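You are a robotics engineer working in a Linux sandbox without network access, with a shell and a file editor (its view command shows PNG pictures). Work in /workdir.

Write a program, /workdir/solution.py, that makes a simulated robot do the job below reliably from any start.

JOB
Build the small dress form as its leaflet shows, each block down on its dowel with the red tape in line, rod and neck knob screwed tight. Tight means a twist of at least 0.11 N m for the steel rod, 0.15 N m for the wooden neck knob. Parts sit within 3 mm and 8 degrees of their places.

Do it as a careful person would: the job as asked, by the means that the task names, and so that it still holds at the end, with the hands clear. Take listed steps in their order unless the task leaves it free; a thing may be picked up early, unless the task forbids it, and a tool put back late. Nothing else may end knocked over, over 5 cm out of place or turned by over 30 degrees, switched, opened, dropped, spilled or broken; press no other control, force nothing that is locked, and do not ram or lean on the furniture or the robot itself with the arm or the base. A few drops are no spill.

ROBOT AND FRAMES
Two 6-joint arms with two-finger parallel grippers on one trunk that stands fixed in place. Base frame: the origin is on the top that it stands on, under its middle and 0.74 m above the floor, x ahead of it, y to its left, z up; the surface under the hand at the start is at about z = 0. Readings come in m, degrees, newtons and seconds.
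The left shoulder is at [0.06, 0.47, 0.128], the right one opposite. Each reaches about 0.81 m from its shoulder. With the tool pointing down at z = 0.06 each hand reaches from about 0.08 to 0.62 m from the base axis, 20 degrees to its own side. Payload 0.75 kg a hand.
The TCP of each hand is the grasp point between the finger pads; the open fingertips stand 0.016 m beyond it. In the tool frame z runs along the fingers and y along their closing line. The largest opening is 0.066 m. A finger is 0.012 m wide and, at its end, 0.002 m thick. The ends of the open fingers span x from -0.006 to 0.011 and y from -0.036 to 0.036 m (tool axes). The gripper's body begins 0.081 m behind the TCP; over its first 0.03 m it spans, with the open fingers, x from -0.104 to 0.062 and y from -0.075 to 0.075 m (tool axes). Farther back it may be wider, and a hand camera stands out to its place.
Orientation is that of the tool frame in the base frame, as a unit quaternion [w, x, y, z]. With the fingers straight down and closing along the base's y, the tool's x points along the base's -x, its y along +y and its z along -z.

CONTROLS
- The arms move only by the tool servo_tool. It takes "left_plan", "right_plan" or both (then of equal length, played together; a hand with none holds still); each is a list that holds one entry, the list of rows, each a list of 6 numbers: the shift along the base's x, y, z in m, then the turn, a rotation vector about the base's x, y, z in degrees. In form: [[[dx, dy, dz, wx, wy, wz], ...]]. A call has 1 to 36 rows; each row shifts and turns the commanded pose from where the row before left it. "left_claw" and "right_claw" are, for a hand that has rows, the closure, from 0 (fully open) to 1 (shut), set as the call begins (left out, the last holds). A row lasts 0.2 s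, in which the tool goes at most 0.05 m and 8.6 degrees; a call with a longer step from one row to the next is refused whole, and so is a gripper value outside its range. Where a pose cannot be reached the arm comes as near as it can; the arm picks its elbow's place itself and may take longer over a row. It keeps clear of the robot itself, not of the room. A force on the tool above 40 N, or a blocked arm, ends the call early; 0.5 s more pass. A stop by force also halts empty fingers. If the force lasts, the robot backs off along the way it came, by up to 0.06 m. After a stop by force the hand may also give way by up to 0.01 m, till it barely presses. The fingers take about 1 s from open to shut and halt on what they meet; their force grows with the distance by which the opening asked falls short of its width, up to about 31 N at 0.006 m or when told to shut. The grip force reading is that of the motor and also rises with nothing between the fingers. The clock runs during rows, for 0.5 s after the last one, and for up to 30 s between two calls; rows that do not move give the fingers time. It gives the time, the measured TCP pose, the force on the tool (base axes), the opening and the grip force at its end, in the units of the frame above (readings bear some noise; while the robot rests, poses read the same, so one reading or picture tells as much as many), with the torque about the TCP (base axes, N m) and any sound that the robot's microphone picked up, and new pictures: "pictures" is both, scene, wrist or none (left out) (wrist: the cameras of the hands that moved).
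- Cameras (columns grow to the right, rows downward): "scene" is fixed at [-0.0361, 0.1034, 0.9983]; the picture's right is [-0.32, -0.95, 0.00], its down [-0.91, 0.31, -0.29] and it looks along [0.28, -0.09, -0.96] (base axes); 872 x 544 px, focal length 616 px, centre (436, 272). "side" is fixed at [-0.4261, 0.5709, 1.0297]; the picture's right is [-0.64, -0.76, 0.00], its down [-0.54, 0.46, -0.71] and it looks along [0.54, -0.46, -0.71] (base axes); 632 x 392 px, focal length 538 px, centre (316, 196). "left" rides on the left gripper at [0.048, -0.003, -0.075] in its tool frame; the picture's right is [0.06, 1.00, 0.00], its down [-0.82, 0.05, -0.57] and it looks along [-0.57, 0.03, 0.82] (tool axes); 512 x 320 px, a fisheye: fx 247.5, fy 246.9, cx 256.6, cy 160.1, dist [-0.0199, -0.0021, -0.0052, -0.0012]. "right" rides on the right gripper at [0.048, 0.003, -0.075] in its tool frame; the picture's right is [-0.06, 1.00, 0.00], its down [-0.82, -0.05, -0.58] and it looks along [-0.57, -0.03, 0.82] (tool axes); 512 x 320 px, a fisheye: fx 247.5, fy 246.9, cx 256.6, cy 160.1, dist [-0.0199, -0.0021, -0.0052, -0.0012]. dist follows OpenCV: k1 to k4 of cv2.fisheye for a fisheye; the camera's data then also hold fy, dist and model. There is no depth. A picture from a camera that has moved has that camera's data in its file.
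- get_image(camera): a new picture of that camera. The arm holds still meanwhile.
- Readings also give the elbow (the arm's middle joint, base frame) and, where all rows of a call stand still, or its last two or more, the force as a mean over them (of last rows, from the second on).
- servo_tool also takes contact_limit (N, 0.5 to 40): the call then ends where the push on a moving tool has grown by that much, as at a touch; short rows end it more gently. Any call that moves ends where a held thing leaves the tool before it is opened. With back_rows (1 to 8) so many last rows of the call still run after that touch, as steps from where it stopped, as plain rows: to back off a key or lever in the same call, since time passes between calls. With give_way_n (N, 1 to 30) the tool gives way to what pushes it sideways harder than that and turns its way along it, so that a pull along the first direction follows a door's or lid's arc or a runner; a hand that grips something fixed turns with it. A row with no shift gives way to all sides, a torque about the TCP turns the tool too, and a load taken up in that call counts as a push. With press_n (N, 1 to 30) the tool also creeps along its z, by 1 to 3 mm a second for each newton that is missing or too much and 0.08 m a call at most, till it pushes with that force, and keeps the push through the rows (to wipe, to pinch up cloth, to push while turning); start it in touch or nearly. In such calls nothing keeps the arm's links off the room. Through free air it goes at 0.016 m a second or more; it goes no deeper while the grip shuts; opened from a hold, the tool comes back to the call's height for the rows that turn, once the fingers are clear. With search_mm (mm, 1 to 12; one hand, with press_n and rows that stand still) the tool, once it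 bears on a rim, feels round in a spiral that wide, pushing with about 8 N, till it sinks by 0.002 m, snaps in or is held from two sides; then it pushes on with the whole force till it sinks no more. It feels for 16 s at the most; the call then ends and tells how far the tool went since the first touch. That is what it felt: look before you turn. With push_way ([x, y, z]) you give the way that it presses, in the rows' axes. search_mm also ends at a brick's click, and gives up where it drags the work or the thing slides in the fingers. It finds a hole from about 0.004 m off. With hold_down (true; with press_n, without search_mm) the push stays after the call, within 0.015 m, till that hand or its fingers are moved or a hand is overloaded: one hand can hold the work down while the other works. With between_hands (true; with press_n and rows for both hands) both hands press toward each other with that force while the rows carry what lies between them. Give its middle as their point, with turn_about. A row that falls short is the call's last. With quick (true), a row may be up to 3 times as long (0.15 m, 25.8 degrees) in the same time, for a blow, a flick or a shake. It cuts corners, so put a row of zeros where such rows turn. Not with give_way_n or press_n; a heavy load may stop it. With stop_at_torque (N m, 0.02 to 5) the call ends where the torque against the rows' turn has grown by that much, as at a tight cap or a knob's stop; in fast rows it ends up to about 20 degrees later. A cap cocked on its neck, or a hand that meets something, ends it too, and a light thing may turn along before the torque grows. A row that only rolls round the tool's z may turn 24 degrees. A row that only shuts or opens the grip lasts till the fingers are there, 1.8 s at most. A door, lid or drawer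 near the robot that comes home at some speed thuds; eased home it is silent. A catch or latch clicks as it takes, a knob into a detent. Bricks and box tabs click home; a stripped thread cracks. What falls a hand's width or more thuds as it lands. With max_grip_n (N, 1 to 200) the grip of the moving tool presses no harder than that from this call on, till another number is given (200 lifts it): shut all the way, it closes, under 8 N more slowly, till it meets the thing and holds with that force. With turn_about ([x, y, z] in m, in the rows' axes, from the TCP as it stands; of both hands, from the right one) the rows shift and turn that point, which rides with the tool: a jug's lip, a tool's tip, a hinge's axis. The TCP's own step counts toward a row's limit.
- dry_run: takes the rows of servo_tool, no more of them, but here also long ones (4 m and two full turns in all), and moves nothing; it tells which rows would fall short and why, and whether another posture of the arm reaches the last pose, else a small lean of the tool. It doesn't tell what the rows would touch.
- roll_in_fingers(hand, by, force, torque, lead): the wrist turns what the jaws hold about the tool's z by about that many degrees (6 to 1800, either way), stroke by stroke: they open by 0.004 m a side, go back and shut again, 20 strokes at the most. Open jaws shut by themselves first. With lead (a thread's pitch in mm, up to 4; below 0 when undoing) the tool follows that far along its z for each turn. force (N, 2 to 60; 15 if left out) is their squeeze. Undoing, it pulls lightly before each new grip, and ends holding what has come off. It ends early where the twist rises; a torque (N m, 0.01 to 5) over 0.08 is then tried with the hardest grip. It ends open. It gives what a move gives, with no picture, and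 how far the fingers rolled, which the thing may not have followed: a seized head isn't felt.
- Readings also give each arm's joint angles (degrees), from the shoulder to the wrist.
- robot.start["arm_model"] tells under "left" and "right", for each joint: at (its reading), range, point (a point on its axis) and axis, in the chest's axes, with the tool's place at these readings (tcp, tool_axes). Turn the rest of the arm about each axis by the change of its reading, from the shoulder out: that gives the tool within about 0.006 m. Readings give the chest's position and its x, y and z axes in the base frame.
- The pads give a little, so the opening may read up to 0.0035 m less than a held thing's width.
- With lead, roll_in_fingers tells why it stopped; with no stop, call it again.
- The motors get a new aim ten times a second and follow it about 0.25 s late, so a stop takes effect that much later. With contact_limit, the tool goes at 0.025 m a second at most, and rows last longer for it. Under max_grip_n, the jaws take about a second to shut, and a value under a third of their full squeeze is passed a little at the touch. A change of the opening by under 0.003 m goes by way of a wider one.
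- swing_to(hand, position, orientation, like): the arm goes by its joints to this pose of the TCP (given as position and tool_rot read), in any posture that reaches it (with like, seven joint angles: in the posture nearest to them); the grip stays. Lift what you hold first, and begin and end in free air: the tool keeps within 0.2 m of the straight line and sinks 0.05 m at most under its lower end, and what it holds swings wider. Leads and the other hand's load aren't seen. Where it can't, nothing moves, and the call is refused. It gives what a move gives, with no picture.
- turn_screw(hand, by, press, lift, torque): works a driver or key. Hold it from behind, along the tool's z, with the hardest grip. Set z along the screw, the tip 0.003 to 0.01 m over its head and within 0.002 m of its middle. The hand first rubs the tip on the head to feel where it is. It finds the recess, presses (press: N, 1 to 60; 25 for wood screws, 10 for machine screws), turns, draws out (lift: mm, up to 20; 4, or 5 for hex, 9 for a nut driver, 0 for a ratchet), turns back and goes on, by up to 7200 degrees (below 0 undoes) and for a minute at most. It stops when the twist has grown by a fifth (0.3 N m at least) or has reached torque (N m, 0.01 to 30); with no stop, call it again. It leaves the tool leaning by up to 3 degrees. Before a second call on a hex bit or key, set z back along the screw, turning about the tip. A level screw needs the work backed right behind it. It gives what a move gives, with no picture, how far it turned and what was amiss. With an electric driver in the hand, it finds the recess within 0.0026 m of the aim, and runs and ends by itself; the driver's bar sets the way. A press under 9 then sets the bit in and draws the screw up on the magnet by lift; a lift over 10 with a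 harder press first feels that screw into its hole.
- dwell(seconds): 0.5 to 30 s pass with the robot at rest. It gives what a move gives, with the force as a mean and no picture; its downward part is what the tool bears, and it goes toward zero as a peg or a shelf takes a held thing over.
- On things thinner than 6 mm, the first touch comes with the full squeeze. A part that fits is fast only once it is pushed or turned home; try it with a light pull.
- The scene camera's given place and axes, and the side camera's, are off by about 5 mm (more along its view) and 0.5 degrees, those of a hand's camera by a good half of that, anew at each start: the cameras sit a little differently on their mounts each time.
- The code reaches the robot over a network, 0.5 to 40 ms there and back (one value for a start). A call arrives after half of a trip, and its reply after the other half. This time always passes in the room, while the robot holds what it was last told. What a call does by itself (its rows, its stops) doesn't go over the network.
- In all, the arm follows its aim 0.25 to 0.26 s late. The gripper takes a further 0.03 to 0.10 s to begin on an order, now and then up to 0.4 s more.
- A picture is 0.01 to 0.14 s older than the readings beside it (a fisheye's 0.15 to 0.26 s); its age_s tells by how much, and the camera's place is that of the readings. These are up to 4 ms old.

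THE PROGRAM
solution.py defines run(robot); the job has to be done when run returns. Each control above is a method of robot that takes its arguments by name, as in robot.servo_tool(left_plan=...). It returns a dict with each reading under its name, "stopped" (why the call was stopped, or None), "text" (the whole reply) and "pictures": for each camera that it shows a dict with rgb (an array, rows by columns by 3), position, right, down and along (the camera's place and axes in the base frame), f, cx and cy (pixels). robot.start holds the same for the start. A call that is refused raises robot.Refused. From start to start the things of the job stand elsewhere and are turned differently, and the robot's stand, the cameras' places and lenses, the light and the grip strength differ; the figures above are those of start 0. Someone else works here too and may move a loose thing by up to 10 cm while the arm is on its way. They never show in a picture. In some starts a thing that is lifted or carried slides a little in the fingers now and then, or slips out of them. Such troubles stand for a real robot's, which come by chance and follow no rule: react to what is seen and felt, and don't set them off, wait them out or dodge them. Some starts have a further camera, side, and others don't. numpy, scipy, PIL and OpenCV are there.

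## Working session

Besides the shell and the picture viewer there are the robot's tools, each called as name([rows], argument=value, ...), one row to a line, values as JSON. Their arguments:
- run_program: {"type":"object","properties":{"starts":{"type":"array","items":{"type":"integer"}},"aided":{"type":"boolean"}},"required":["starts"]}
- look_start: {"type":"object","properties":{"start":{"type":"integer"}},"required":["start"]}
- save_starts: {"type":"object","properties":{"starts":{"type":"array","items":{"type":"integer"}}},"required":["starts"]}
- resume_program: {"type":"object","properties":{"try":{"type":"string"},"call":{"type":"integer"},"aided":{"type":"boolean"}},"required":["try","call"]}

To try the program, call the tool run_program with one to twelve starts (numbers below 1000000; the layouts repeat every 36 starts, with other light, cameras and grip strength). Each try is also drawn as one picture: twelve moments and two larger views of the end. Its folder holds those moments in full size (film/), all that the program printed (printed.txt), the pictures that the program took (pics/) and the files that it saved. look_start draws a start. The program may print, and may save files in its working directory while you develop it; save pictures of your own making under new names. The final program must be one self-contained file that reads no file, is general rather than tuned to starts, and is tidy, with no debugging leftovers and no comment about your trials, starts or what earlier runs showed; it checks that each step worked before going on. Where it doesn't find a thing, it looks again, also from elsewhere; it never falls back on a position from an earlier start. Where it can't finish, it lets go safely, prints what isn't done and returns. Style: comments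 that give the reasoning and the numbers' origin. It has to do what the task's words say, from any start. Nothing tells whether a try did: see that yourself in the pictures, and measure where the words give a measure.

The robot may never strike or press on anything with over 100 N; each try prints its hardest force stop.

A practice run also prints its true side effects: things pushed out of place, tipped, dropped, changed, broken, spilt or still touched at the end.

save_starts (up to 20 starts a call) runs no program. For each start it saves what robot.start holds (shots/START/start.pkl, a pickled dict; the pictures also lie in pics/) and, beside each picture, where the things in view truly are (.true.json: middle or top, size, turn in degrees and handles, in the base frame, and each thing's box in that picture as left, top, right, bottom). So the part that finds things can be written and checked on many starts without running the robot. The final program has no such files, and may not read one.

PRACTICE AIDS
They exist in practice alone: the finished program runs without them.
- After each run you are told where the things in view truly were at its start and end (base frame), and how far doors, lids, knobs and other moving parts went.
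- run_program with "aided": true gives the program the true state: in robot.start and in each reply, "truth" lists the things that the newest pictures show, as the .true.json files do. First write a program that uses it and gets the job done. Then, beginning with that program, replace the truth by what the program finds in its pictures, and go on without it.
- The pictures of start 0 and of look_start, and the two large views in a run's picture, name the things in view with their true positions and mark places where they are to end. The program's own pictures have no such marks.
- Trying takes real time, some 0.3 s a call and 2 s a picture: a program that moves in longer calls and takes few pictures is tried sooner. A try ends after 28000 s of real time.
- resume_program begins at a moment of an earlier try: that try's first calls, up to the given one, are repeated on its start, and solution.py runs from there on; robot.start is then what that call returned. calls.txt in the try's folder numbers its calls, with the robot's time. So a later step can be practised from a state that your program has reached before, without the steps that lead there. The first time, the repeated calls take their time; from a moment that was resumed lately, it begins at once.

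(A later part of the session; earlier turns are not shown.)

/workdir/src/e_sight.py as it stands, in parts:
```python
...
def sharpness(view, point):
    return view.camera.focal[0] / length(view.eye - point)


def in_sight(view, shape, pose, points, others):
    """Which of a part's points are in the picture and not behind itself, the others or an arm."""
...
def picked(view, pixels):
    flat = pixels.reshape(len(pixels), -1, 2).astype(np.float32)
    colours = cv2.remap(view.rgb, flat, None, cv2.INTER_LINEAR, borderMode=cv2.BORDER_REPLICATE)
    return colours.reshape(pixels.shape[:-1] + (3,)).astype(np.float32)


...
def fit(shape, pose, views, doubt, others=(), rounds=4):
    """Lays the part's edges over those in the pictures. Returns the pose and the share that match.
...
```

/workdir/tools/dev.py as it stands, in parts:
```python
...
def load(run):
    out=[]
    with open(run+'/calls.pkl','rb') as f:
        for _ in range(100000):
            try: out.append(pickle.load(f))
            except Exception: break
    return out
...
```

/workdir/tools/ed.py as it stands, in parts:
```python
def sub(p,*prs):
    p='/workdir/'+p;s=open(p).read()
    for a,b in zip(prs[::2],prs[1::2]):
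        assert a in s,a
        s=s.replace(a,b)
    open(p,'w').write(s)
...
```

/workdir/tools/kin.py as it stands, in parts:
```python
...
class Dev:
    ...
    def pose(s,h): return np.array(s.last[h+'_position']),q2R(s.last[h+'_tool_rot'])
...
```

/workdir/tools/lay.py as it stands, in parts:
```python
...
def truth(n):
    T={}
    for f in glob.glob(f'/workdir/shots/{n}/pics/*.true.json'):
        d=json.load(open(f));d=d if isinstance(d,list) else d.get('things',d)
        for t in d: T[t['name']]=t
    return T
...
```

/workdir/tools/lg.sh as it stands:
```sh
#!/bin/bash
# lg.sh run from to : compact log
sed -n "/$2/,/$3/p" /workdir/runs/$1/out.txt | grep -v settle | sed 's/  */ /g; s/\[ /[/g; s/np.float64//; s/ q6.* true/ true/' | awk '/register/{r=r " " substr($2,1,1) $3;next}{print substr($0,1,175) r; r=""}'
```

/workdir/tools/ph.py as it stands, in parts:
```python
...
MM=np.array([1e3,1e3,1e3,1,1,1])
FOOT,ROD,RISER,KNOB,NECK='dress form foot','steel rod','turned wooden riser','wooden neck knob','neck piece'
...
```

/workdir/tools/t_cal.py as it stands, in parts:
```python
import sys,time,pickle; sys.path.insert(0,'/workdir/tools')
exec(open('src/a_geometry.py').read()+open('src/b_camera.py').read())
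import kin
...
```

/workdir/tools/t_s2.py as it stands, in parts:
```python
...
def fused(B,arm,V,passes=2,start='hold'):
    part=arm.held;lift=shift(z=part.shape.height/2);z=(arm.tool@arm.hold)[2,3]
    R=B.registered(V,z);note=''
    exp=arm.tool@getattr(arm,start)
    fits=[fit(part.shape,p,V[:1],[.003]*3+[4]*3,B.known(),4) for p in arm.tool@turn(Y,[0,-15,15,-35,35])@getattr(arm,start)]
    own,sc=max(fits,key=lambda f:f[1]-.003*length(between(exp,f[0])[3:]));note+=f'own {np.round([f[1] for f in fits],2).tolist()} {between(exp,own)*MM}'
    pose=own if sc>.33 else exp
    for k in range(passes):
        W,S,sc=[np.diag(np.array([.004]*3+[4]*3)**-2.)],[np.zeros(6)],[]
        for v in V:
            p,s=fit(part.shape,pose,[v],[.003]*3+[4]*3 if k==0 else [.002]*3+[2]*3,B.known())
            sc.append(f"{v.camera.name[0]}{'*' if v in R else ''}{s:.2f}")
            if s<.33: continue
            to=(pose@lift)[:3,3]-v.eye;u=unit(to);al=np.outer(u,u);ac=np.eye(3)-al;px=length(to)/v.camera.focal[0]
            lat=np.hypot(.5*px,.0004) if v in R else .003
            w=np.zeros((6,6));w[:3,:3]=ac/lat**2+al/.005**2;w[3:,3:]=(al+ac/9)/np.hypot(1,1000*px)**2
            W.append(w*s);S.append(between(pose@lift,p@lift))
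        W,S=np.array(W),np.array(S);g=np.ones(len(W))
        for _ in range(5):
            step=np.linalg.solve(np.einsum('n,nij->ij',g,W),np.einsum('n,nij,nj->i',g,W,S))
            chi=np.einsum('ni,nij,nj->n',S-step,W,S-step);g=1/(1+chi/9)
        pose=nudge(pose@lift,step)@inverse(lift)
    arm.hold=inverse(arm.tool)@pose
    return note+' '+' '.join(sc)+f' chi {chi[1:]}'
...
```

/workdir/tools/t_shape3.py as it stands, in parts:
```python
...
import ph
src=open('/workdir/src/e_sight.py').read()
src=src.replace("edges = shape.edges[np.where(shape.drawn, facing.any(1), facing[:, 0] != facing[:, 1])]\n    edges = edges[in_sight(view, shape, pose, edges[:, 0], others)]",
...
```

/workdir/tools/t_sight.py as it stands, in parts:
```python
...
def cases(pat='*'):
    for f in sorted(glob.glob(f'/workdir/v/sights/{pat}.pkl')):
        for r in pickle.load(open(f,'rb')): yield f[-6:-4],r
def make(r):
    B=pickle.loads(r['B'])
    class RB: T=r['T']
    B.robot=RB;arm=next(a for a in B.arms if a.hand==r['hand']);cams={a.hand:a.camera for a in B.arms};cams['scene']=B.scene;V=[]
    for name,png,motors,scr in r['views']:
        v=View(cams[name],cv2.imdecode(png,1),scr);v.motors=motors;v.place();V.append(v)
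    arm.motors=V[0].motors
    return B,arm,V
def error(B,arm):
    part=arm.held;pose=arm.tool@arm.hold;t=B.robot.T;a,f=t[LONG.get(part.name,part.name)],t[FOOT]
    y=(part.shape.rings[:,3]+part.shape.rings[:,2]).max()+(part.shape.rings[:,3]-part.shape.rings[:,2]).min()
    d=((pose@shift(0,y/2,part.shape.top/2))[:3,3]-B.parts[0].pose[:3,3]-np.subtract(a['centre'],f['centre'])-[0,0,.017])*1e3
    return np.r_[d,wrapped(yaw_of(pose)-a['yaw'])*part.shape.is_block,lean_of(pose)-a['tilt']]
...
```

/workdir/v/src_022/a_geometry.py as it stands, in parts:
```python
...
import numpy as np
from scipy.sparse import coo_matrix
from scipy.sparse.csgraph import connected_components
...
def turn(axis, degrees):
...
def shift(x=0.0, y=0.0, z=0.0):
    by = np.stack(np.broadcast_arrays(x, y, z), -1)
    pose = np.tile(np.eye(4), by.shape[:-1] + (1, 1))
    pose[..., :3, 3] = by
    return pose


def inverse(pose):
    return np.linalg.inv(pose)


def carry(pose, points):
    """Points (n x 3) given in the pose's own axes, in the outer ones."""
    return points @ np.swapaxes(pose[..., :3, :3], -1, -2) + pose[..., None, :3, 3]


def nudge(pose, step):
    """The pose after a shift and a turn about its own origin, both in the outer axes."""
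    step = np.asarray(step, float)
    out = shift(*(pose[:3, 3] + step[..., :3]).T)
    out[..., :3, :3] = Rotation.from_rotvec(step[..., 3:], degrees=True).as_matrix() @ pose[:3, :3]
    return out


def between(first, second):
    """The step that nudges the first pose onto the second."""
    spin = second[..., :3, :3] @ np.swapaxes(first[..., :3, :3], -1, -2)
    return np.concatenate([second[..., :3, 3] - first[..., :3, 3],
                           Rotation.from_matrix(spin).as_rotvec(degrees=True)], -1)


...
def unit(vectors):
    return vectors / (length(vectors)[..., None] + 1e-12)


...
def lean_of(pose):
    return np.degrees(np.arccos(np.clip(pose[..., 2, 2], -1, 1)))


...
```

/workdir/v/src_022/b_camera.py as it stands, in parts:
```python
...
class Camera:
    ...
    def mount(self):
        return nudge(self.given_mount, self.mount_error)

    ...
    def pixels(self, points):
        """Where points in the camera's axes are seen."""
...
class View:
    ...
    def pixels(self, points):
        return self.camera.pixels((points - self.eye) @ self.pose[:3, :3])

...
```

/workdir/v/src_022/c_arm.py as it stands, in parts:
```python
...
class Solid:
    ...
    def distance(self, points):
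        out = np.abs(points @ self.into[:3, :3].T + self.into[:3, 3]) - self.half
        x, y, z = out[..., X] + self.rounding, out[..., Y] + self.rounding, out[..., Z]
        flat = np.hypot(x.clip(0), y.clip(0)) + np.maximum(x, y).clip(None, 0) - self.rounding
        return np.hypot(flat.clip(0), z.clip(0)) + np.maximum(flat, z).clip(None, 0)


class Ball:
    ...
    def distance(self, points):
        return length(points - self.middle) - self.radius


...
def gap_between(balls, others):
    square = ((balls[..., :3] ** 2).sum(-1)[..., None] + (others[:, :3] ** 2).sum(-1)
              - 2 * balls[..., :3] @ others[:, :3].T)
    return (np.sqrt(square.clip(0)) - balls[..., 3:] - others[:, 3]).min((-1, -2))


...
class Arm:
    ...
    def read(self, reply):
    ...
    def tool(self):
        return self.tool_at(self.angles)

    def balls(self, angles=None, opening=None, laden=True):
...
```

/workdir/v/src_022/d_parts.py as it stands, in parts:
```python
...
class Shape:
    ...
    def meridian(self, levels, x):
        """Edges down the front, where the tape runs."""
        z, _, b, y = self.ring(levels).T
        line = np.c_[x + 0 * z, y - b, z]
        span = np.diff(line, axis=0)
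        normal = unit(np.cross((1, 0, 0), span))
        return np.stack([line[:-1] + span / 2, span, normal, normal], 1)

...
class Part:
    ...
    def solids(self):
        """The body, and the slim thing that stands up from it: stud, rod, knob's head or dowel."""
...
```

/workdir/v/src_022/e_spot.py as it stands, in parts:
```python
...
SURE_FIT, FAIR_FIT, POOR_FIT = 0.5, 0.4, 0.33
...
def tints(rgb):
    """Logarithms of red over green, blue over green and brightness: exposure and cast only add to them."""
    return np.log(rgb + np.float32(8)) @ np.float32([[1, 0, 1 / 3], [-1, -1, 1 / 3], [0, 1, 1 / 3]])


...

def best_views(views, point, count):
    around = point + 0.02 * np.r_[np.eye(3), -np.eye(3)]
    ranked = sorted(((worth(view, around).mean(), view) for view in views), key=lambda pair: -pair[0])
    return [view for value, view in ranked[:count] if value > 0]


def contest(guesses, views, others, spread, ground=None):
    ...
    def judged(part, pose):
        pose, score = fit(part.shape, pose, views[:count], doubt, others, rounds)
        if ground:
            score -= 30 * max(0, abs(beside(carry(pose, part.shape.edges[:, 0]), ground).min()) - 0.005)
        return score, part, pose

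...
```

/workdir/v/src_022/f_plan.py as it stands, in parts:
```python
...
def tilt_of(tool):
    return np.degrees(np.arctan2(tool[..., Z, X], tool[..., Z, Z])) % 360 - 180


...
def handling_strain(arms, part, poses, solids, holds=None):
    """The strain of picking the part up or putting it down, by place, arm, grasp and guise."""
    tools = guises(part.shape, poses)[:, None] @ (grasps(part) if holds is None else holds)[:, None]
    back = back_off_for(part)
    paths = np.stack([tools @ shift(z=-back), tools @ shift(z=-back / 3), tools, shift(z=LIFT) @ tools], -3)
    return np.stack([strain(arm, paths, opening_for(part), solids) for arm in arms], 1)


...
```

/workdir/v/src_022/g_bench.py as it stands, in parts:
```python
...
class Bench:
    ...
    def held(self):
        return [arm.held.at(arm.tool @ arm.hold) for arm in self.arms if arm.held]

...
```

```bash
cd /workdir/tools; sed -i 's/lift=shift(z=part.shape.height\/2)/lift=shift(z=min(.015,part.shape.height\/2))/' t_s2.py; cat > t_s3.py <<'E'
from t_s2 import *
for n,r in cases():
    B,arm,V=make(r)
    if arm.held not in(B.rod,B.knob): continue
    with contextlib.redirect_stdout(io.StringIO()): note=fused(B,arm,V)
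    print(n,r['k'],arm.held.name,between(arm.tool@r['got'],arm.tool@arm.hold)*MM,error(B,arm)[:2],note.split(']',2)[2])
E
python3 t_s3.py | sed 's/  */ /g'; cd ..; for n in 36 37 39 44 45 46 47 50; do echo $n $(grep "down sunk" runs/022_start$n/out.txt | awk '{print $3}'); done
```

```text
36 149 rod [ 0.2 0. 1.1 0.4 -0.4 0. ] [-0.3 -1.2] r*0.58 s*0.56 l*0.68 l*0.71 chi [0.2 1.2 0.7 1.3]
36 163 rod [ 0.6 1. 0.8 0. -0.2 -0. ] [-0.2 -1.3] r*0.59 s*0.53 l*0.61 l*0.68 chi [0.6 0.4 1. 1.6]
37 123 rod [-0.5 0.1 1.3 0.4 -0.4 0. ] [ 1.4 -1. ] r*0.61 s*0.00 l*0.69 l*0.65 chi [1.2 0.6 1.3]
37 141 rod [ 0.4 -0. -1.5 0.8 -0.9 -0.1] [ 1.2 -2.7] r*0.65 s*0.00 l*0.67 l*0.69 chi [1. 0.7 1.5]
37 668 neck knob [-0.7 1.3 -0.1 -0.4 -0.5 1. ] [ 1.1 -2.1] r*0.72 s0.00 l*0.53 l*0.61 chi [1. 0.6 1.8]
37 689 neck knob [ 0.1 0.9 -0.2 0.3 -0.5 0.7] [ 0.8 -1.2] r*0.71 s0.00 l*0.52 l*0.66 chi [0.4 0.8 1.3]
39 124 rod [-1.1 -0.3 0.6 0.4 -0.1 -0. ] [-1.6 -1.5] r*0.61 s*0.64 l*0.61 l*0.72 chi [0.1 0.7 0.8 0.5]
39 743 neck knob [-0.7 0.6 0.2 -0.1 0.5 -0. ] [-0.2 -0.8] r*0.75 s*0.58 l*0.63 l*0.65 chi [0.2 0.2 0.4 0.5]
44 107 rod [-0.5 0.2 0.9 1.2 -0.7 0.3] [-2.7 -1.7] r*0.57 s*0.65 l*0.61 l*0.69 chi [0.2 0.3 0.5 1.7]
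44 118 rod [ 1.3 1.1 2.8 0.8 -1.2 0.3] [-2.8 -2.4] r*0.58 s*0.66 l*0.64 l*0.73 chi [0.7 0.2 1.6 2.2]
44 134 rod [ 0.7 0.2 0.5 0. -0.8 0.2] [-2.6 -2. ] r*0.59 s*0.62 l*0.65 l*0.71 chi [0.7 0.1 1.3 0.9]
45 107 rod [-0.1 1.3 1.5 2. -0.6 -0.1] [ 0.3 -4.3] r*0.61 s*0.37 l*0.74 l*0.68 chi [0.2 7.7 1. 1.5]
45 123 rod [ 0.1 0.9 0.6 1. -0.6 0. ] [-0.3 -1.4] r*0.60 s*0.48 l*0.71 l*0.69 chi [0.1 1. 0.3 1. ]
45 713 neck knob [-0.2 0.5 1.5 -2.3 1.8 0.3] [-0.9 -2.2] r*0.71 s*0.00 l*0.59 l*0.71 chi [0.6 1.1 1. ]
45 728 neck knob [ 0.1 -0.1 1.1 -2.3 2.1 0.2] [-0.7 -1.1] r*0.70 s*0.00 l*0.59 l*0.66 chi [1.1 0.8 1.8]
46 122 rod [-1.3 -0.6 0.7 0.2 0.3 -0. ] [3.4 0.3] r*0.62 s*0.65 l*0.72 l*0.68 chi [0.7 0.7 0.2 2.4]
47 126 rod [-0.9 -0.6 0.7 0.8 0.3 0. ] [-1.6 -2.4] r*0.60 s*0.50 l*0.68 l*0.68 chi [0.1 2.3 1.1 1. ]
47 143 rod [-0.7 1.1 0.2 0.2 0.5 0.1] [-1.4 -1.7] r*0.61 s*0.52 l*0.73 l*0.76 chi [1.6 1. 2. 0.2]
47 838 neck knob [-0.9 -0.9 1.1 -0.7 0.4 0.2] [ 0.9 -0.1] r*0.71 s0.00 l*0.66 l*0.69 chi [0.1 0.3 0.2]
47 856 neck knob [-0.1 0.6 0.3 -1.1 0.3 0.6] [-0.4 -0.9] r*0.75 s*0.00 l*0.68 l*0.70 chi [1.1 1.3 0.9]
50 125 rod [ 0.2 1.1 2.5 0.3 -0.4 -0. ] [ 0.1 -1.2] r*0.64 s*0.00 l*0.66 l*0.72 chi [0.8 1.8 2.1]
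50 933 neck knob [-1.2 -0.2 0.6 1.2 -1.7 -0.2] [1.8 0.3] r*0.69 s0.00 l*0.46 l*0.53 chi [0.7 0.4 0.6]
50 951 neck knob [ 0.3 0.8 0.7 -1.3 0.7 1.1] [ 1.1 -0.5] r*0.74 s0.00 l*0.44 l*0.49 chi [0.5 0.7 0.2]
36 -0.7 4.2
37 0.3 3.9 0.8 5.8
39 3.8 5.9
44 -0.6 3.4
45 -0.7 4.3 1.3 2.8
46 4.5
47 0.5 3.6 0.6 3.5
50 4.2 1.2 4.7
```

```bash
cd /workdir; tools/lg.sh 022_start44 '== fit_rod' 'attempt 3' | cut -c1-260 | grep -v "refit [fwsbhn]" | head -50; grep -n "force" runs/022_start44/out.txt | cut -c1-600 | head -3
```

```text
== fit_rod rod call 275 sim 447 real 791 cpu 35 rss 249
 fetch riser right 55.0 [327.6 -226.4 12.8] None
 refit riser 0.66 [0.2 0.8 -1.2 0. -0. -0. ]
 gripped riser 0.0345 0.038 [-1.3 -1.7 -0.5 -0.2 0.2 -0.1]
 [286] servo_tool: stopped in row 5 (right hand): the held thing left the tool; the commanded pose is now the measured one ['stopped in row 5 (right hand): the held thing left
riser, attempt 1: the right arm stopped: stopped in row 5 (right hand): the held thing left the tool; the commanded pose is now the measured one
 refit riser 0.46 [0. -0.1 0. 0. -0.2 0.2]
 fetch riser right -90.0 [334.1 -186. 14.6] (array([300., -123., 19.]), (90.0))
 refit riser 0.63 [-0.7 1.2 0.1 0.2 0. -1.3]
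 gripped riser 0.0342 0.038 [-0.2 -0.1 0.2 -0.1 0.1 0.2]
 hold riser [0.7, 0.7, 0.37, 0.23, 0.22] [0. 0.3 0.3 0.3 0. 0. ] vs truth [-0. 0.7 -0.3] yaw 0 tilt 90/90
 steer [1.3 0.1 2.5 -0.2 -0.1 -0. ] [-1.6, -0.1, 7.3]
 refit riser 0.69 [0.1 -3.2 -4. 7.6 0. 0. ]
 fetch riser left 55.0 [301.5 -126.2 15. ] None
 refit riser 0.66 [-0.5 -1. -2. -0.5 -0. 0.1]
 gripped riser 0.0346 0.038 [-1.3 2.1 -0.5 0.5 0.1 -0.1]
 hold riser [0.35, 0.46, 0.4, 0.2, 0.19] [-0.4 -7.9 -0.7 -14.8 1.7 0.2] vs truth [0.4 -1.6 -1.4] yaw -0 tilt 15/12 l0.4 s0.51 r0.69 r0.67
 hold riser [0.46, 0.29, 0.46, 0.18, 0.21] [-1.4 2.2 1.5 1.7 2.7 0. ] vs truth [-0.1 0.8 -0.2] yaw -0 tilt 3/3 l0.44 s0.53 r0.72 r0.57
 steer [-1.1 -0.8 0.5 -0.1 0.3 -0.1] [2.1, -4.0, 1.5]
 steer [0. -0. 1.5 0.1 0.2 -0.1] [1.5, -3.2, 2.5]
 [373] servo_tool: stopped in row 19 (left hand): the force on the tool passed its limit at 40 N (the readings are from after the stop); the commanded pose is now the measured
riser, attempt 2: the left arm stopped: stopped in row 19 (left hand): the force on the tool passed its limit at 40 N (the readings are from after the stop); the commanded pos
 [374] servo_tool: stopped in row 15 (left hand): the held thing left the tool; the commanded pose is now the measured one ['stopped in row 15 (left hand): the held thing left
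Traceback (most recent call last):
 File "solution.py", line 9, in run
 B.persist(f,p);save(B,f.__name__+' '+p.name)
 ~~~~~~~~~^^^^^
 File "/workdir/src/h_build.py", line 406, in persist
 self.find(part)
 ~~~~~~~~~^^^^^^
 File "/workdir/src/g_bench.py", line 109, in find
 raise Hopeless(f'the {part.name} is nowhere to be seen')
ph.Hopeless: the riser is nowhere to be seen
99:   [373] servo_tool: stopped in row 19 (left hand): the force on the tool passed its limit at 40 N (the readings are from after the stop); the commanded pose is now the measured one ['stopped in row 19 (left hand): the force on the tool passed its limit at 40 N (the readings are from after the stop); the commanded pose is now the measured one']
100:riser, attempt 2: the left arm stopped: stopped in row 19 (left hand): the force on the tool passed its limit at 40 N (the readings are from after the stop); the commanded pose is now the measured one
```

```bash
cd /workdir/tools; cat > t_x.py <<'E'
from t_sight import *
C=load('/workdir/runs/022_start44')
cs=list(cases('022_start44'));B,arm,V=make(cs[-1][1]);arm.hold=cs[-1][1]['got']
print(B.foot.pose[:3,3],tilt_of(inverse(arm.hold)))
for k in range(369,377):
    nm,a,r=C[k]
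    if 'left_position' not in r: continue
    for x in B.arms:x.read(r)
    T={t['name']:t for t in r.get('truth',[])}
    b=arm.balls(laden=False)
    print(k,nm,list(a)[:2],len(list(a.values())[0][0]),arm.angles,(arm.tool@arm.hold)[:3,3]*1e3,lean_of(arm.tool@arm.hold).round(1),r['left_contact_force'],r['left_moment'],arm.opening,'gaps',np.round([gap(b,[s]) for s in B.solids()],3)[np.array([gap(b,[s]) for s in B.solids()])<.02].tolist(),round(gap_between(b,arm.other.balls()),3))
for x in B.arms:x.read(C[372][2])
rows=np.array(C[373][1]['left_plan'][0]);print(rows*MM)
E
python3 t_x.py | sed 's/  */ /g'; grep -n "riser\|rod\|foot" ../runs/022_start44/printed.txt | head
```

```text
[ 0.2 -0.1 0. ] 40.744706159762984
369 servo_tool ['left_plan'] 1 [-70.9 19.9 50.3 -19.3 73.9 30.5] [181.9 -77.9 307.5] 0.2 [1.4, -4.5, 1.8] [0.01, -0.06, 0.03] 0.0346 gaps [] 0.332
370 servo_tool ['left_plan'] 1 [-70.9 19.3 51.1 -19.3 73.4 30.9] [182.1 -76.5 309.1] 0.3 [1.8, -4.1, 2.4] [0.02, 0.01, 0.03] 0.0346 gaps [] 0.333
371 servo_tool ['left_plan'] 7 [-70.9 17.9 57.5 -20.1 68.8 32.4] [181.3 -77.6 287.6] 0.3 [2.1, -4.0, 1.5] [0.03, -0.02, -0.02] 0.0346 gaps [0.013] 0.333
372 servo_tool ['left_plan'] 7 [-70.7 17. 62.5 -20.8 65.1 34.1] [182.5 -76.9 268.6] 0.3 [1.5, -3.2, 2.5] [0.09, 0.03, 0.05] 0.0346 gaps [0.011] 0.33
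373 servo_tool ['left_plan'] 19 [-70.9 18.1 92.1 -41.6 30.8 58. ] [181.8 -95.3 129. ] 8.3 [-0.2, 2.8, 0.9] [-0.44, 0.04, -0.01] 0.0328 gaps [-0.007] 0.344
374 servo_tool ['left_plan'] 30 [-70.9 6.2 100.5 -16.2 59.2 -27.3] [137.3 51.4 120. ] 41.3 [-0.5, 1.4, -0.7] [0.08, -0.01, -0.01] 0.0 gaps [] 0.424
375 servo_tool ['left_plan'] 1 [-70.9 6.2 99.9 -16.1 59.3 -27.3] [138.4 48.6 123.5] 40.9 [0.2, 0.4, -1.4] [-0.03, -0.01, -0.01] 0.0 gaps [] 0.421
376 servo_tool ['left_plan', 'left_claw'] 5 [-71. 6.1 99.8 -16.1 59.2 -27.3] [138.3 47.7 124.6] 40.8 [-0.5, 0.0, -1.3] [0.04, 0.01, 0.01] 0.058 gaps [] 0.42
[[ 0.2 -0.2 -4.3 0.1 0.2 -0.1]
 [ 0.3 -0.4 -12.1 0. -0.1 0.1]
 [ 0.4 -0.3 -12.1 0. -0.1 0.1]
 [ 0.4 -0.3 -12.1 0. -0.1 0.1]
 [ 0.6 -0.8 -14.4 0.3 0. 0.1]
 [ 1. -1.9 -19.9 0.8 0.2 0.1]
 [ 0.4 -0.3 -13.3 0.2 -0. 0.1]
 [ 0.4 -0. -12.1 0. -0.1 0.1]
 [ 0.4 -0. -12.1 0. -0.1 0.1]
 [ 0.4 -0. -12.1 0.1 -0.1 0.1]
 [ 0.4 0. -12.1 0.1 -0.1 0.1]
 [ 0.4 0. -12.2 0.1 -0.1 0.1]
 [ 0.4 0. -12.2 0.1 -0.1 0.1]
 [ 0.4 0.1 -12.2 0.1 -0.1 0.1]
 [ 0.4 0.1 -12.2 0.1 -0.1 0.1]
 [ 0.4 0.1 -12.2 0.1 -0.1 0.1]
 [ 0.4 0.1 -12.3 0.1 -0.1 0.1]
 [ 0.4 0.2 -12.3 0.1 -0.1 0.1]
 [ 0.3 0.1 -6.1 0.1 -0.1 0.1]]
```

```bash
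cd /workdir; tools/lg.sh 022_start47 '== thread waist' '== thread bust' | cut -c1-170 | grep -v "refit [fwshn]" | tail -52; grep -h "above" runs/022_start{37,39,45,50}/out.txt | sed 's/  */ /g; s/\[ /[/g' | awk '{printf "%s(%s) ", $2,$4}'
```

```text
bust block, attempt 1: the bust block does not sit in the fingers as it should
 steer [-0.1 -0.4 -0. -0.1 -0. -0. ] [2.7, -4.7, 1.9]
 hold bust block [0.52, 0.24, 0.52, 0.26, 0.24] [1.1 1.7 0.6 2. -0.7 -1.5] vs truth [7. -2.3 -1.7] yaw -2 tilt 2/1
 steer [-1.2 -0.6 2.8 -0.3 0.5 0. ] [-1.5, 1.1, 7.8]
 refit bust block 0.59 [0.1 0.3 0.1 0. -0. 2.1]
 fetch bust block left 55.0 [244.9 263.7 12.1] None
 refit bust block 0.59 [0. 0. 0.1 0. -0. -0.3]
 gripped bust block 0.0531 0.057 [0.8 1.1 -0.4 -0. 0.3 -0.1]
 hold bust block [0.39, 0.3, 0.41, 0.16, 0.17] [2. -2.9 -0.8 1.2 -0.8 -1.4] vs truth [2.4 -3.6 -1.1] yaw -3 tilt 1/0 l0.63 s0.0 r0.56 r0.6
 steer [0.1 0.8 0.1 0. -0.3 0.1] [2.0, -4.6, 1.0]
 steer [-0.4 0.8 -0.4 -0.1 -0. 0. ] [2.2, -2.9, 0.0]
 steer [-1. 0.1 4.6 -0.5 0.1 0.4] [0.9, -1.6, 0.9]
 steer [-0.9 -0.8 10. -1.5 0.5 0.4] [1.6, 1.4, 8.8]
 hold bust block [0.44, 0.3, 0.21, 0.18, 0.2] [-0.7 -0.1 0.9 -0.2 2.8 0.1] vs truth [3. -3.1 -0.9] yaw -3 tilt 4/2 l0.52 s0.56 r0.68 r0.57
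 above 7.6 seat 0.183 [0. 5.9 222.2] true [-3. 3.] z 0.189 yaw -136.0 tilt 2 rod -45.0 foot 66.0 0
 yaw 0.58 0.2 [0, -1, -2]
 steer [0.1 1.1 -3.4 0.2 0.3 0.6] [1.4, -4.7, -3.9]
 steer [-0.2 -0.2 11.3 -0.7 1. 1. ] [2.2, 1.3, 8.2]
 hold bust block [0.41, 0.29, 0.23, 0.21, 0.19] [-0.4 -0.7 0.5 -2. 1.4 -0.9] vs truth [3.1 -3. -0.5] yaw -3 tilt 4/2 l0.56 s0.58 r0.67 r0.61
 above 8.1 seat 0.183 [-0.4 5.7 222.4] true [-3. 3.] z 0.189 yaw -136.0 tilt 2 rod -45.0 foot 66.0 0
 yaw 0.55 -0.5 [1, 0, -1]
 steer [0. 0.1 -1.7 -0.2 0.1 0.2] [2.0, -4.1, -0.6]
 steer [-0.4 -1. 11.5 -1.2 0.7 0.6] [1.9, 1.7, 8.8]
 hold bust block [0.45, 0.39, 0.3, 0.17, 0.18] [-2.4 -2.1 -0.2 -2.4 0.2 7.2] vs truth [0.9 -3.8 -0.8] yaw 4 tilt 4/2 l0.58 s0.57 r0.61 r0.6
 above 7.8 seat 0.183 [-0.8 5.5 222.5] true [-3. 3.] z 0.189 yaw -131.0 tilt 2 rod -45.0 foot 66.0 0
 yaw 0.58 -1.0 [3, 2, 1]
 steer [-2.3 -0.1 2.3 -0.4 0.1 0.1] [-3.6, 2.3, -1.8]
 steer [-2.4 -1.5 10.7 -1.4 0.6 0.3] [1.4, -0.4, 8.9]
 hold bust block [0.51, 0.24, 0.26, 0.18, 0.22] [0.6 -0.3 -0.1 -1.4 0.9 -6.6] vs truth [1. -3.5 0.1] yaw -2 tilt 3/2 l0.36 s0.61 r0.63 r0.59
 above 7.6 seat 0.183 [1. 4.6 222.7] true [-2. 3.] z 0.189 yaw -150.0 tilt 2 rod -45.0 foot 66.0 0
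 yaw 0.58 -0.4 [3, 2, 0]
 steer [-1.3 -0.2 -0.3 -0.1 0.1 -0.3] [2.2, -4.3, -0.6]
 steer [-1.3 -1.1 10.3 -1.3 0.5 0.3] [1.5, 0.0, 7.7]
 hold bust block [0.41, 0.27, 0.2, 0.19, 0.18] [-3. 0.3 -0. -0.7 4.1 0. ] vs truth [0.8 -2.7 -1.3] yaw -2 tilt 5/2 l0.63 s0.6 r0.6 r0.56
 above 7.3 seat 0.183 [-1.1 5. 222.6] true [-3. 3.] z 0.19 yaw -129.0 tilt 2 rod -45.0 foot 66.0 0
 yaw 0.58 0.3 [4, 3, 2]
 steer [-1.8 1.3 -1.1 0.3 0.1 0.5] [-3.1, 2.4, -4.2]
 steer [-2.8 0.3 10.5 -0.8 1.1 0.6] [0.6, 1.3, 7.0]
 hold bust block [0.4, 0.28, 0.32, 0.15, 0.17] [1.1 -1.4 1.4 -2.7 -0.3 0.5] vs truth [0.8 -2.4 0.7] yaw -1 tilt 4/3 l0.6 s0.67 r0.61 r0.56
 above 8.2 seat 0.183 [0.1 4.8 222.4] true [-2. 3.] z 0.189 yaw -149.0 tilt 3 rod -45.0 foot 66.0 0
 yaw 0.54 -0.1 [4, 3, 1]
bust block, attempt 2: the bust block stays 8 mm above its seat
 steer [-0.3 -0.2 8.1 -0.3 0.7 0.5] [2.1, 0.9, 7.4]
 on form bust block 0.51 [-1.9 1.8 3.4 -4. 0.1 -11.7]
 refit bust block 0.55 [3.5 -0.8 0.9 -0. 0. -10.4]
 gripped bust block 0.0531 0.057 [0.9 -1.9 -0.2 -0.6 -0.3 0.4]
 steer [0.6 1.7 -2.2 0.4 -0.1 -0.5] [1.9, 0.5, 0.7]
 steer [-0.1 0.4 7.5 -0.3 0.2 -0.3] [0.7, 5.7, 3.1]
 hold bust block [0.5, 0.42, 0.25, 0.17, 0.21] [-2.2 -2.3 0.4 -0.5 1.5 -1.4] vs truth [0.5 -3.3 -0.2] yaw -3 tilt 2/0 l0.55 s0.53 r0.67 r0.61
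 above 3.3 seat 0.183 [2. 5.1 217.8] true [-2. 2.] z 0.186 yaw -140.0 tilt 0 rod -45.0 foot 66.0 0
 yaw 0.49 0.3 [3, 2, 1, 1]
== thread bust block call 708 sim 1170 real 2083 cpu 86 rss 238
1.1(0.046) 0.4(0.078) -1.3(0.116) -0.8(0.148) 1.4(0.183) -2.0(0.228) -0.7(0.266) 1.1(0.046) 5.3(0.078) 1.7(0.078) -1.2(0.116) 0.4(0.148) 3.2(0.183) 11.1(0.228) -1.3(0.228) 0.7(0.266) 1.2(0.046) 5.5(0.078) 0.4(0.078) -2.0(0.116) -1.0(0.148) 1.5(0.183) 0.0(0.228) 1.0(0.266) 1.6(0.046) 1.7(0.078) -1.0(0.116) 3.8(0.148) 2.1(0.183) -0.4(0.228) -0.2(0.266) 
```

```bash
cd /workdir/tools; cat > t_x.py <<'E'
from t_sight import *
cs=list(cases('022_start46'));B,arm,V=make(cs[-1][1]);B.mount(arm.held);arm.held=None
neck=B.parts[8];T=B.robot.T;off=B.foot.pose[:3,3]-(np.array(T[FOOT]['centre'])-[0,0,.017]);print(off,T['dress form leaflet'])
neck.pose=shift(*(off+[.323,-.082,0]))
S=B.solids(neck)
for k,s in enumerate(S):
    h=handling_strain(B.arms,neck,neck.pose[None],[x for x in S if x is not s])
    if np.isfinite(h).any(): print(k,inverse(s.into)[:3,3]*1e3,s.half*1e3,np.isfinite(h).sum(),h.min(),s.distance(neck.middle))
E
python3 t_x.py; cat lay.py; python3 - <<'E'
import sys;sys.path.insert(0,'/workdir/tools')
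from lay import truth
for n in range(36):
    T=truth(n);l=T.get('dress form leaflet');print(n,l and l['centre'][:2],len(T),end=' | ')
E
```

```text
[-0. -0. -0.] {'name': 'dress form leaflet', 'centre': [0.482, 0.006, 0.133], 'size': [0.42, 0.193, 0.265], 'yaw': -90.0, 'tilt': 0, 'foot_top_z': [0.0, 0.265]}
0 [   0.    0. -502.] [2000. 2000.  500.] 57 0.01588651968536141 0.008750456581524957
1 [237. 252.  -2.] [120. 120.  12.] 56 1.4092419994229015 0.2198064312414028
2 [ 240. -216.   -2.] [100.  80.  12.] 58 1.4092419994229015 0.05092890587558992
3 [0. 0. 0.] [ 55.  55. 120.] 56 1.4092419994229015 0.2773338945053174
4 [0. 0. 0.] [  35.   35. 1000.] 56 1.4092419994229015 0.29733389450531744
5 [ 60. 470.   0.] [110. 110.  20.] 56 1.4092419994229015 0.5034829320657689
6 [ 60. 470.   0.] [70. 70. 50.] 56 1.4092419994229015 0.5434829320657688
7 [ 60. 470.   0.] [ 48.  48. 170.] 56 1.4092419994229015 0.5654829320657688
8 [  60. -470.    0.] [110. 110.  20.] 56 1.4092419994229015 0.35521785324955285
9 [  60. -470.    0.] [70. 70. 50.] 56 1.4092419994229015 0.39521785324955283
10 [  60. -470.    0.] [ 48.  48. 170.] 56 1.4092419994229015 0.41721785324955285
11 [466.7   0.  -50. ] [ 100. 1000.  306.] 85 1.4092419994229015 0.054371181099536287
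12 [780.1   0.    0. ] [ 200. 1000. 1000.] 56 1.4092419994229015 0.25888505416345403
13 [490.1   0.  680. ] [ 200. 1000.  100.] 56 1.4092419994229015 0.5732495434184751
import sys; sys.path.insert(0,'/workdir/tools')
import numpy as np,json,glob
def truth(n):
    T={}
    for f in glob.glob(f'/workdir/shots/{n}/pics/*.true.json'):
        d=json.load(open(f));d=d if isinstance(d,list) else d.get('things',d)
        for t in d: T[t['name']]=t
    return T
if __name__=='__main__':
  from ph import *
  g=np.stack(np.meshgrid(np.arange(.05,.45,.005),np.arange(-.3,.3,.005),[.005],indexing='ij'),-1).reshape(-1,3)
  for n in range(36):
    T=truth(n);S=lambda t:Solid(shift(*t['centre'][:2])@turn(Z,t['yaw']),t['size'][:2]+[1])
    R=np.array([.06,-.47]);L=-R*[-1,1]
    free=np.min([S(T[b]).distance(g) for b in('stem board','block board')]+[length(g[:,:2])-.055,T['dress form leaflet']['centre'][0]-.1-g[:,0]],0)-.064
    f=np.array(T[FOOT]['centre'][:2])
    from scipy.ndimage import label
    lab=label((free>.012).reshape(80,-1))[0].ravel();ok=np.where(lab>0)[0];k=lab[ok[np.argmin(length(g[ok,:2]-f))]];ok=(lab==k)&(length(g[:,:2])>.19)
    d=length(g[ok,:2]-R);b=g[ok][d.argmin()]
    dr=lambda nm,s=R:round(float(np.linalg.norm(T[nm]['centre'][:2]-s)),2) if nm in T else None
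    print(n,'foot',f.round(2).tolist(),T[FOOT]['tilt'],dr(FOOT),dr(FOOT,L),'best',b[:2].round(2).tolist(),d.min().round(2),'rod',dr(ROD),'knob',dr(KNOB),'neck',dr(NECK),'riser',dr(RISER),'blocksL',[dr(k,L) for k in T if k.endswith(' block')],'leaf',round(T['dress form leaflet']['centre'][0]-.1,2))
0 [0.525, -0.045] 16 | 1 [0.528, 0.007] 16 | 2 [0.475, 0.055] 16 | 3 [0.478, 0.016] 16 | 4 [0.525, 0.055] 16 | 5 [0.425, 0.005] 15 | 6 [0.428, 0.01] 16 | 7 [0.475, -0.045] 15 | 8 [0.483, -0.041] 15 | 9 [0.475, -0.145] 16 | 10 [0.475, 0.005] 16 | 11 [0.475, 0.005] 16 | 12 [0.475, 0.005] 16 | 13 [0.536, -0.119] 16 | 14 [0.525, -0.045] 15 | 15 [0.527, -0.121] 16 | 16 [0.571, 0.028] 16 | 17 None 16 | 18 [0.532, -0.024] 15 | 19 [0.48, -0.097] 15 | 20 [0.527, 0.036] 16 | 21 [0.475, 0.055] 15 | 22 [0.63, -0.041] 15 | 23 [0.475, 0.005] 16 | 24 [0.48, -0.023] 16 | 25 [0.478, -0.029] 16 | 26 [0.525, 0.005] 16 | 27 [0.575, 0.005] 16 | 28 [0.475, 0.005] 16 | 29 [0.531, -0.037] 16 | 30 [0.425, 0.017] 16 | 31 [0.475, 0.005] 15 | 32 [0.531, 0.01] 16 | 33 [0.575, 0.005] 16 | 34 [0.586, 0.003] 15 | 35 [0.528, -0.059] 15 | Traceback (most recent call last):
  File "/workdir/tools/t_x.py", line 8, in <module>
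    if np.isfinite(h).any(): print(k,inverse(s.into)[:3,3]*1e3,s.half*1e3,np.isfinite(h).sum(),h.min(),s.distance(neck.middle))
                                             ^^^^^^
AttributeError: 'Ball' object has no attribute 'into'
```

```bash
cd /workdir/tools; python3 - <<'E'
from ed import *
s=open('/workdir/src/e_sight.py').read().rstrip('\n')+'''


def agreed_pose(shape, pose, views, exact, others):
    """Fits the part to each picture by itself and weighs the results. A picture tells the turn about
    its line of sight well and, if it is among the `exact` ones, the shift across it; the rest poorly.

    Returns the pose and the number of exact pictures that show the part."""
    spot = shift(z=min(0.015, shape.height / 2))  # the lower end is what has to meet the form
    for doubt in ([0.003] * 3 + [4] * 3, [0.002] * 3 + [2] * 3):
        place = pose @ spot
        weights, steps, count = [np.diag([0.004 ** -2] * 3 + [4 ** -2] * 3)], [np.zeros(6)], 0
        for view in views:
            found, score = fit(shape, pose, [view], doubt, others)
            if score > POOR_FIT:
                sight, pixel = unit(place[:3, 3] - view.eye), 1 / sharpness(view, place[:3, 3])
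                along, across = np.outer(sight, sight), np.eye(3) - np.outer(sight, sight)
                aside = np.hypot(pixel / 2, 0.0004) if view in exact else 0.003
                weights.append(score * block_diag(across / aside ** 2 + along / 0.005 ** 2,
                                                  (along + across / 9) / (1 + (pixel / 0.001) ** 2)))
                steps.append(between(place, found @ spot))
                count += view in exact
        weights, steps, belief = np.array(weights), np.array(steps), np.ones(len(steps))
        for _ in range(5):
            step = np.linalg.solve(np.einsum('n,nij->ij', belief, weights),
                                   np.einsum('n,nij,nj->i', belief, weights, steps))
            belief = 1 / (1 + np.einsum('ni,nij,nj->n', steps - step, weights, steps - step) / 9)
        pose = nudge(place, step) @ inverse(spot)
    return pose, count
'''
open('/workdir/src/e_sight.py','w').write(s)
sub('src/a_geometry.py','from scipy.sparse import coo','from scipy.linalg import block_diag\nfrom scipy.sparse import coo')
sub('src/e_spot.py','''def best_views(''','''def tape_vote(shape, pose, views, others):
    """Above 0 if the pictures show a red stripe down the block's front, below 0 if plain linen."""
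    lines = np.array([shape.meridian(np.linspace(0, 0.85 * shape.height, 6), x) for x in np.arange(-7, 8) / 1000])
    middles, normals, vote = lines[7, :, 0], lines[7, :, 2], 0
    for view in views:
        seen = (unit(carry(inverse(pose), view.eye[None]) - middles) * normals).sum(1) > 0.25
        seen &= in_sight(view, shape, pose, middles, others)
        red = tints(picked(view, view.pixels(carry(pose, lines[:, :, 0]))))[..., 0]
        vote += np.clip(red.max(0) - np.median(red, 0) - 0.2, None, 0.2) @ seen
    return vote


def faced(shape, pose, views, others):
    """A block's outline is much the same from the front and the back, so the tape decides."""
    poses = [pose, pose @ turn(Z, 180)]
    return max(poses, key=lambda pose: tape_vote(shape, pose, views, others)) if shape.is_block else pose


def best_views(''','''        pose, score = fit(part.shape, pose, views[:count], doubt, others, rounds)
''','''        if rounds > 1:
            pose = faced(part.shape, pose, views, others)
        pose, score = fit(part.shape, pose, views[:count], doubt, others, rounds)
''')
E
sed -i 's/+f" y{wrapped(yaw_of(q)-t\[.yaw.\]):.0f}"\*int(p.shape.is_block)/+(f" y{wrapped(yaw_of(q)-t["yaw"]):.0f} v{tape_vote(p.shape,q,W,ot):.1f},{tape_vote(p.shape,q@turn(Z,180),W,ot):.1f}" if p.shape.is_block else "")/' t_det.py; ls ../runs | grep "^015" | tr '\n' ' '; (timeout 550 python3 t_det.py 022_start{36,37,39,44,45,46,47,50} > ../v/o1.txt & timeout 550 python3 t_det.py $(ls ../runs | grep "^015") ; wait; cat ../v/o1.txt)
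```

```text
015_start26 015_start28 015_start29 015_start35 015_start4 015_start5 015_start6 015_start8 == 015_start26 15 s [-4.4 -1.  -2.6]
foot 0.88 [0,0,0] t1/0|rod 0.70 [-2,-3,0] t0/0|riser 0.57 [-2,-1,0] t83/82|hip bl 0.60 [1,-1,-1] y-1 v0.8,0.0 t1/0|high h 0.70 [3,3,0] y-1 v-0.1,-5.8 t1/0|waist  0.64 [-1,-2,-2] y-1 v1.7,-1.1 t0/0|bust b 0.67 [4,2,-1] y-1 v0.4,-1.0 t2/0|should 0.69 [5,-1,-1] y-1 v2.1,-5.7 t1/0|neck p 0.78 [0,-2,-1] t0/0|neck k 0.68 [0,-1,-1] t7/0
== 015_start28 18 s [ 1.   0.3 -2.4]
foot 0.87 [0,0,0] t1/0|rod 0.64 [0,0,0] t1/0|riser 0.60 [-1,2,0] t1/0|hip bl 0.58 [-1,-1,-1] y0 v0.3,0.0 t1/0|high h 0.66 [1,-1,1] y-0 v1.7,-1.2 t1/0|waist  0.58 [2,-1,2] y1 v0.2,-4.7 t0/0|bust b 0.59 [6,-2,-1] y0 v0.5,0.0 t0/0|should 0.59 [2,0,1] y-0 v-1.2,-1.8 t1/0|neck p 0.60 [0,1,1] t90/90|neck k 0.54 [-1,0,1] t23/32
== 015_start29 31 s [ 7.8  2.1 -0.2]
foot 0.87 [0,0,0] t0/0|rod 0.66 [0,2,2] t0/0|riser 0.67 [0,1,0] t1/0|hip bl 0.57 [-3,1,-2] y1 v0.1,0.0 t0/0|high h 0.63 [-2,-1,-2] y0 v1.6,-1.0 t0/0|waist  0.49 [-2,0,-2] y1 v1.0,-2.6 t0/0|bust b 0.63 [-6,2,-2] y-0 v0.0,-2.0 t1/0|should 0.57 [-2,0,-1] y-0 v-1.1,-4.2 t0/0|neck p 0.61 [0,1,1] t1/0|neck k 0.44 [2,0,4] t103/121
== 015_start35 15 s [ 2.5  0.4 -1.2]
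foot 0.88 [0,0,0] t0/0|rod 0.67 [1,-1,0] t0/0|riser 0.63 [0,-1,-1] t0/0|hip bl 0.64 [-1,-1,-1] y0 v3.1,-2.5 t0/0|high h 0.70 [-2,1,0] y-0 v0.7,-4.8 t11/10|waist  0.58 [-1,1,0] y0 v1.2,-1.5 t17/17|bust b 0.59 [4,0,-1] y-0 v0.6,0.0 t0/0|should 0.66 [0,1,0] y-0 v1.3,-2.3 t1/0|neck p 0.75 [0,-1,0] t1/0|neck k 0.62 [0,-1,0] t88/90
== 015_start4 22 s [-4.   0.3 -1.3]
foot 0.89 [0,0,0] t1/0|rod 0.72 [1,0,0] t0/0|riser 0.52 [0,0,0] t26/25|hip bl 0.57 [-1,0,0] y0 v0.8,0.0 t1/0|high h 0.68 [1,0,1] y-0 v0.0,-4.5 t1/0|waist  0.65 [0,-1,0] y-0 v-0.1,-3.9 t1/0|bust b 0.61 [1,-3,-2] y-1 v0.2,-5.0 t2/0|should 0.62 [0,-1,0] y0 v1.4,-6.7 t0/0|neck p 0.64 [1,0,0] t28/29|neck k 0.59 [2,-1,1] t10/0
== 015_start5 17 s [ 0.2  1.1 -1.1]
foot 0.85 [0,0,0] t1/0|rod 0.63 [0,2,1] t0/0|riser 0.58 [0,1,0] t1/0|hip bl 0.56 [-2,0,0] y0 v0.1,-0.4 t0/0|high h 0.61 [-2,-1,1] y0 v1.3,-2.8 t0/0|waist  0.54 [-1,-1,1] y2 v0.2,-2.6 t0/0|bust b 0.55 [3,-1,0] y1 v0.5,0.0 t0/0|should 0.58 [0,0,1] y-0 v0.4,-2.2 t1/0|neck p 0.58 [1,1,1] t3/0|neck k 0.62 [1,1,0] t2/0
== 015_start6 25 s [ 0.6 -1.7  0. ]
foot 0.87 [0,0,0] t1/0|rod 0.67 [2,2,2] t0/0|riser 0.59 [3,0,0] t0/0|hip bl 0.53 [-2,0,-1] y-179 v-0.2,-1.1 t1/0|high h 0.57 [-3,0,2] y-179 v-0.9,-2.0 t2/0|waist  0.57 [-1,-1,0] y2 v-0.9,-3.2 t1/0|bust b 0.50 [-2,-2,0] y0 v0.4,-3.4 t1/0|should 0.63 [-2,2,1] y-0 v-0.3,-4.1 t16/16|neck p 0.65 [2,0,0] t1/0|neck k 0.58 [2,0,0] t6/0
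== 015_start8 27 s [-8.6  0.9 -0.2]
foot 0.88 [0,0,0] t0/0|rod 0.64 [0,1,1] t0/0|riser 0.61 [-1,0,1] t0/0|hip bl 0.54 [-3,0,1] y-0 v0.1,0.0 t0/0|high h 0.68 [-1,0,1] y-0 v-0.6,-7.0 t16/16|waist  0.54 [-1,0,1] y-0 v-0.5,-2.0 t1/0|bust b 0.49 [-2,-1,2] y-178 v0.0,-1.0 t14/14|should 0.64 [0,-1,0] y0 v3.9,-3.3 t25/24|neck p 0.69 [0,0,0] t1/0|neck k 0.62 [1,1,0] t11/0
== 022_start36 49 s [-0.5  3.  -0.3]
foot 0.86 [0,0,0] t1/0|rod 0.67 [0,1,0] t0/0|riser 0.55 [0,0,-1] t1/0|hip bl 0.58 [-2,-1,0] y-0 v0.1,0.0 t0/0|high h 0.73 [0,-1,1] y-179 v-1.5,-1.3 t3/0|waist  0.50 [0,-1,0] y0 v-1.0,-1.4 t0/0|bust b 0.46 [0,-2,1] y178 v0.0,-1.6 t2/0|should 0.58 [0,-1,0] y178 v-1.2,-2.4 t3/0|neck p 0.63 [0,1,1] t1/0|neck k 0.50 [2,0,0] t12/0
== 022_start37 26 s [-3.6 -1.  -2. ]
foot 0.88 [0,0,0] t1/0|rod 0.68 [-1,-1,-1] t1/0|riser 0.56 [-3,0,-2] t1/0|hip bl 0.59 [0,-2,-1] y-1 v-0.5,0.0 t1/0|high h 0.69 [3,-1,1] y-1 v0.0,-5.7 t1/0|waist  0.49 [3,0,1] y179 v-0.5,-0.7 t2/0|bust b 0.57 [1,-3,-1] y0 v0.0,-2.5 t15/14|should 0.61 [3,-1,0] y-1 v-1.3,-1.3 t1/0|neck p 0.74 [-2,-1,-1] t0/0|neck k 0.63 [-2,0,-17] t178/0
== 022_start39 17 s [-4.4 -2.   0.3]
foot 0.88 [0,0,0] t0/0|rod 0.69 [-2,-1,1] t0/0|riser 0.63 [-1,0,0] t1/0|hip bl 0.56 [1,-2,-1] y0 v1.3,-2.7 t0/0|high h 0.66 [1,3,0] y-0 v-0.1,-5.4 t0/0|waist  0.59 [2,1,-1] y-0 v-1.3,-1.7 t13/13|bust b 0.59 [6,-1,0] y0 v0.4,0.0 t1/0|should 0.64 [1,-1,-1] y-0 v2.2,-4.8 t0/0|neck p 0.70 [-2,1,-1] t2/0|neck k 0.60 [0,1,0] t10/0
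== 022_start44 42 s [-9.1  0.7 -0. ]
foot 0.86 [0,0,0] t1/0|rod 0.65 [0,0,1] t0/0|riser 0.60 [0,0,1] t1/0|hip bl 0.56 [-3,0,0] y0 v-0.0,0.0 t0/0|high h 0.66 [-1,1,0] y-0 v0.0,-7.4 t16/16|waist  0.55 [-1,0,-8] y-179 v0.2,-2.0 t178/0|bust b 0.49 [-1,0,1] y-179 v0.0,-1.0 t14/14|should 0.64 [0,-1,-1] y-0 v3.6,-3.2 t25/24|neck p 0.66 [0,0,0] t0/0|neck k 0.62 [2,1,0] t11/0
== 022_start45 13 s [-0.  -0.1 -0.2]
foot 0.88 [0,0,0] t0/0|rod 0.66 [0,1,1] t0/0|riser 0.57 [0,0,0] t1/0|hip bl 0.57 [1,-1,-1] y-179 v0.0,-0.6 t0/0|high h 0.70 [1,0,0] y1 v2.7,-1.6 t13/13|waist  0.60 [0,0,-1] y179 v-0.2,-0.9 t3/0|bust b 0.58 [4,0,-1] y1 v-0.0,-0.2 t1/0|should 0.61 [2,-1,0] y0 v-0.1,-2.2 t0/0|neck p 0.67 [1,0,0] t0/0|neck k 0.66 [0,0,0] t5/0
== 022_start46 14 s [-0.6 -3.4 -3.1]
foot 0.87 [0,0,0] t0/0|rod 0.65 [3,-1,-1] t1/0|riser 0.62 [1,-2,0] t0/0|hip bl 0.60 [-2,1,0] y0 v0.4,0.0 t1/0|high h 0.66 [-2,1,1] y-0 v1.5,-0.9 t0/0|waist  0.55 [-2,0,2] y0 v0.6,-4.3 t15/16|bust b 0.57 [3,2,0] y1 v1.0,0.0 t0/0|should 0.63 [-1,-1,0] y-0 v3.7,-2.3 t22/22|neck p 0.71 [1,0,-1] t0/0|neck k 0.59 [2,0,-2] t7/0
== 022_start47 12 s [-0.4 -1.4 -0.4]
foot 0.87 [0,0,0] t1/0|rod 0.65 [-5,-1,2] t0/0|riser 0.68 [0,-2,1] t1/0|hip bl 0.55 [2,-2,0] y-1 v0.8,0.0 t0/0|high h 0.65 [4,0,0] y-1 v0.8,-4.8 t0/0|waist  0.55 [1,-2,0] y178 v-0.2,-0.9 t4/0|bust b 0.62 [8,-4,-1] y-1 v0.2,-4.6 t3/0|should 0.63 [4,2,-1] y179 v-2.7,-1.8 t3/0|neck p 0.68 [-2,2,0] t1/0|neck k 0.58 [-1,3,1] t8/0
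== 022_start50 26 s [ 0.4  1.1 -1.6]
foot 0.87 [0,0,0] t1/0|rod 0.59 [0,-1,0] t0/0|riser 0.67 [0,1,1] t0/0|hip bl 0.51 [1,-1,-1] y-180 v0.0,-1.0 t0/0|high h 0.68 [3,-1,1] y1 v-0.6,-2.3 t9/8|waist  0.55 [1,1,1] y-0 v-0.4,-3.6 t11/12|bust b 0.53 [6,-1,0] y0 v-0.1,0.0 t2/0|should 0.59 [1,0,1] y-1 v2.1,-2.7 t1/0|neck p 0.66 [0,0,1] t2/0|neck k 0.58 [-1,2,1] t10/0
```

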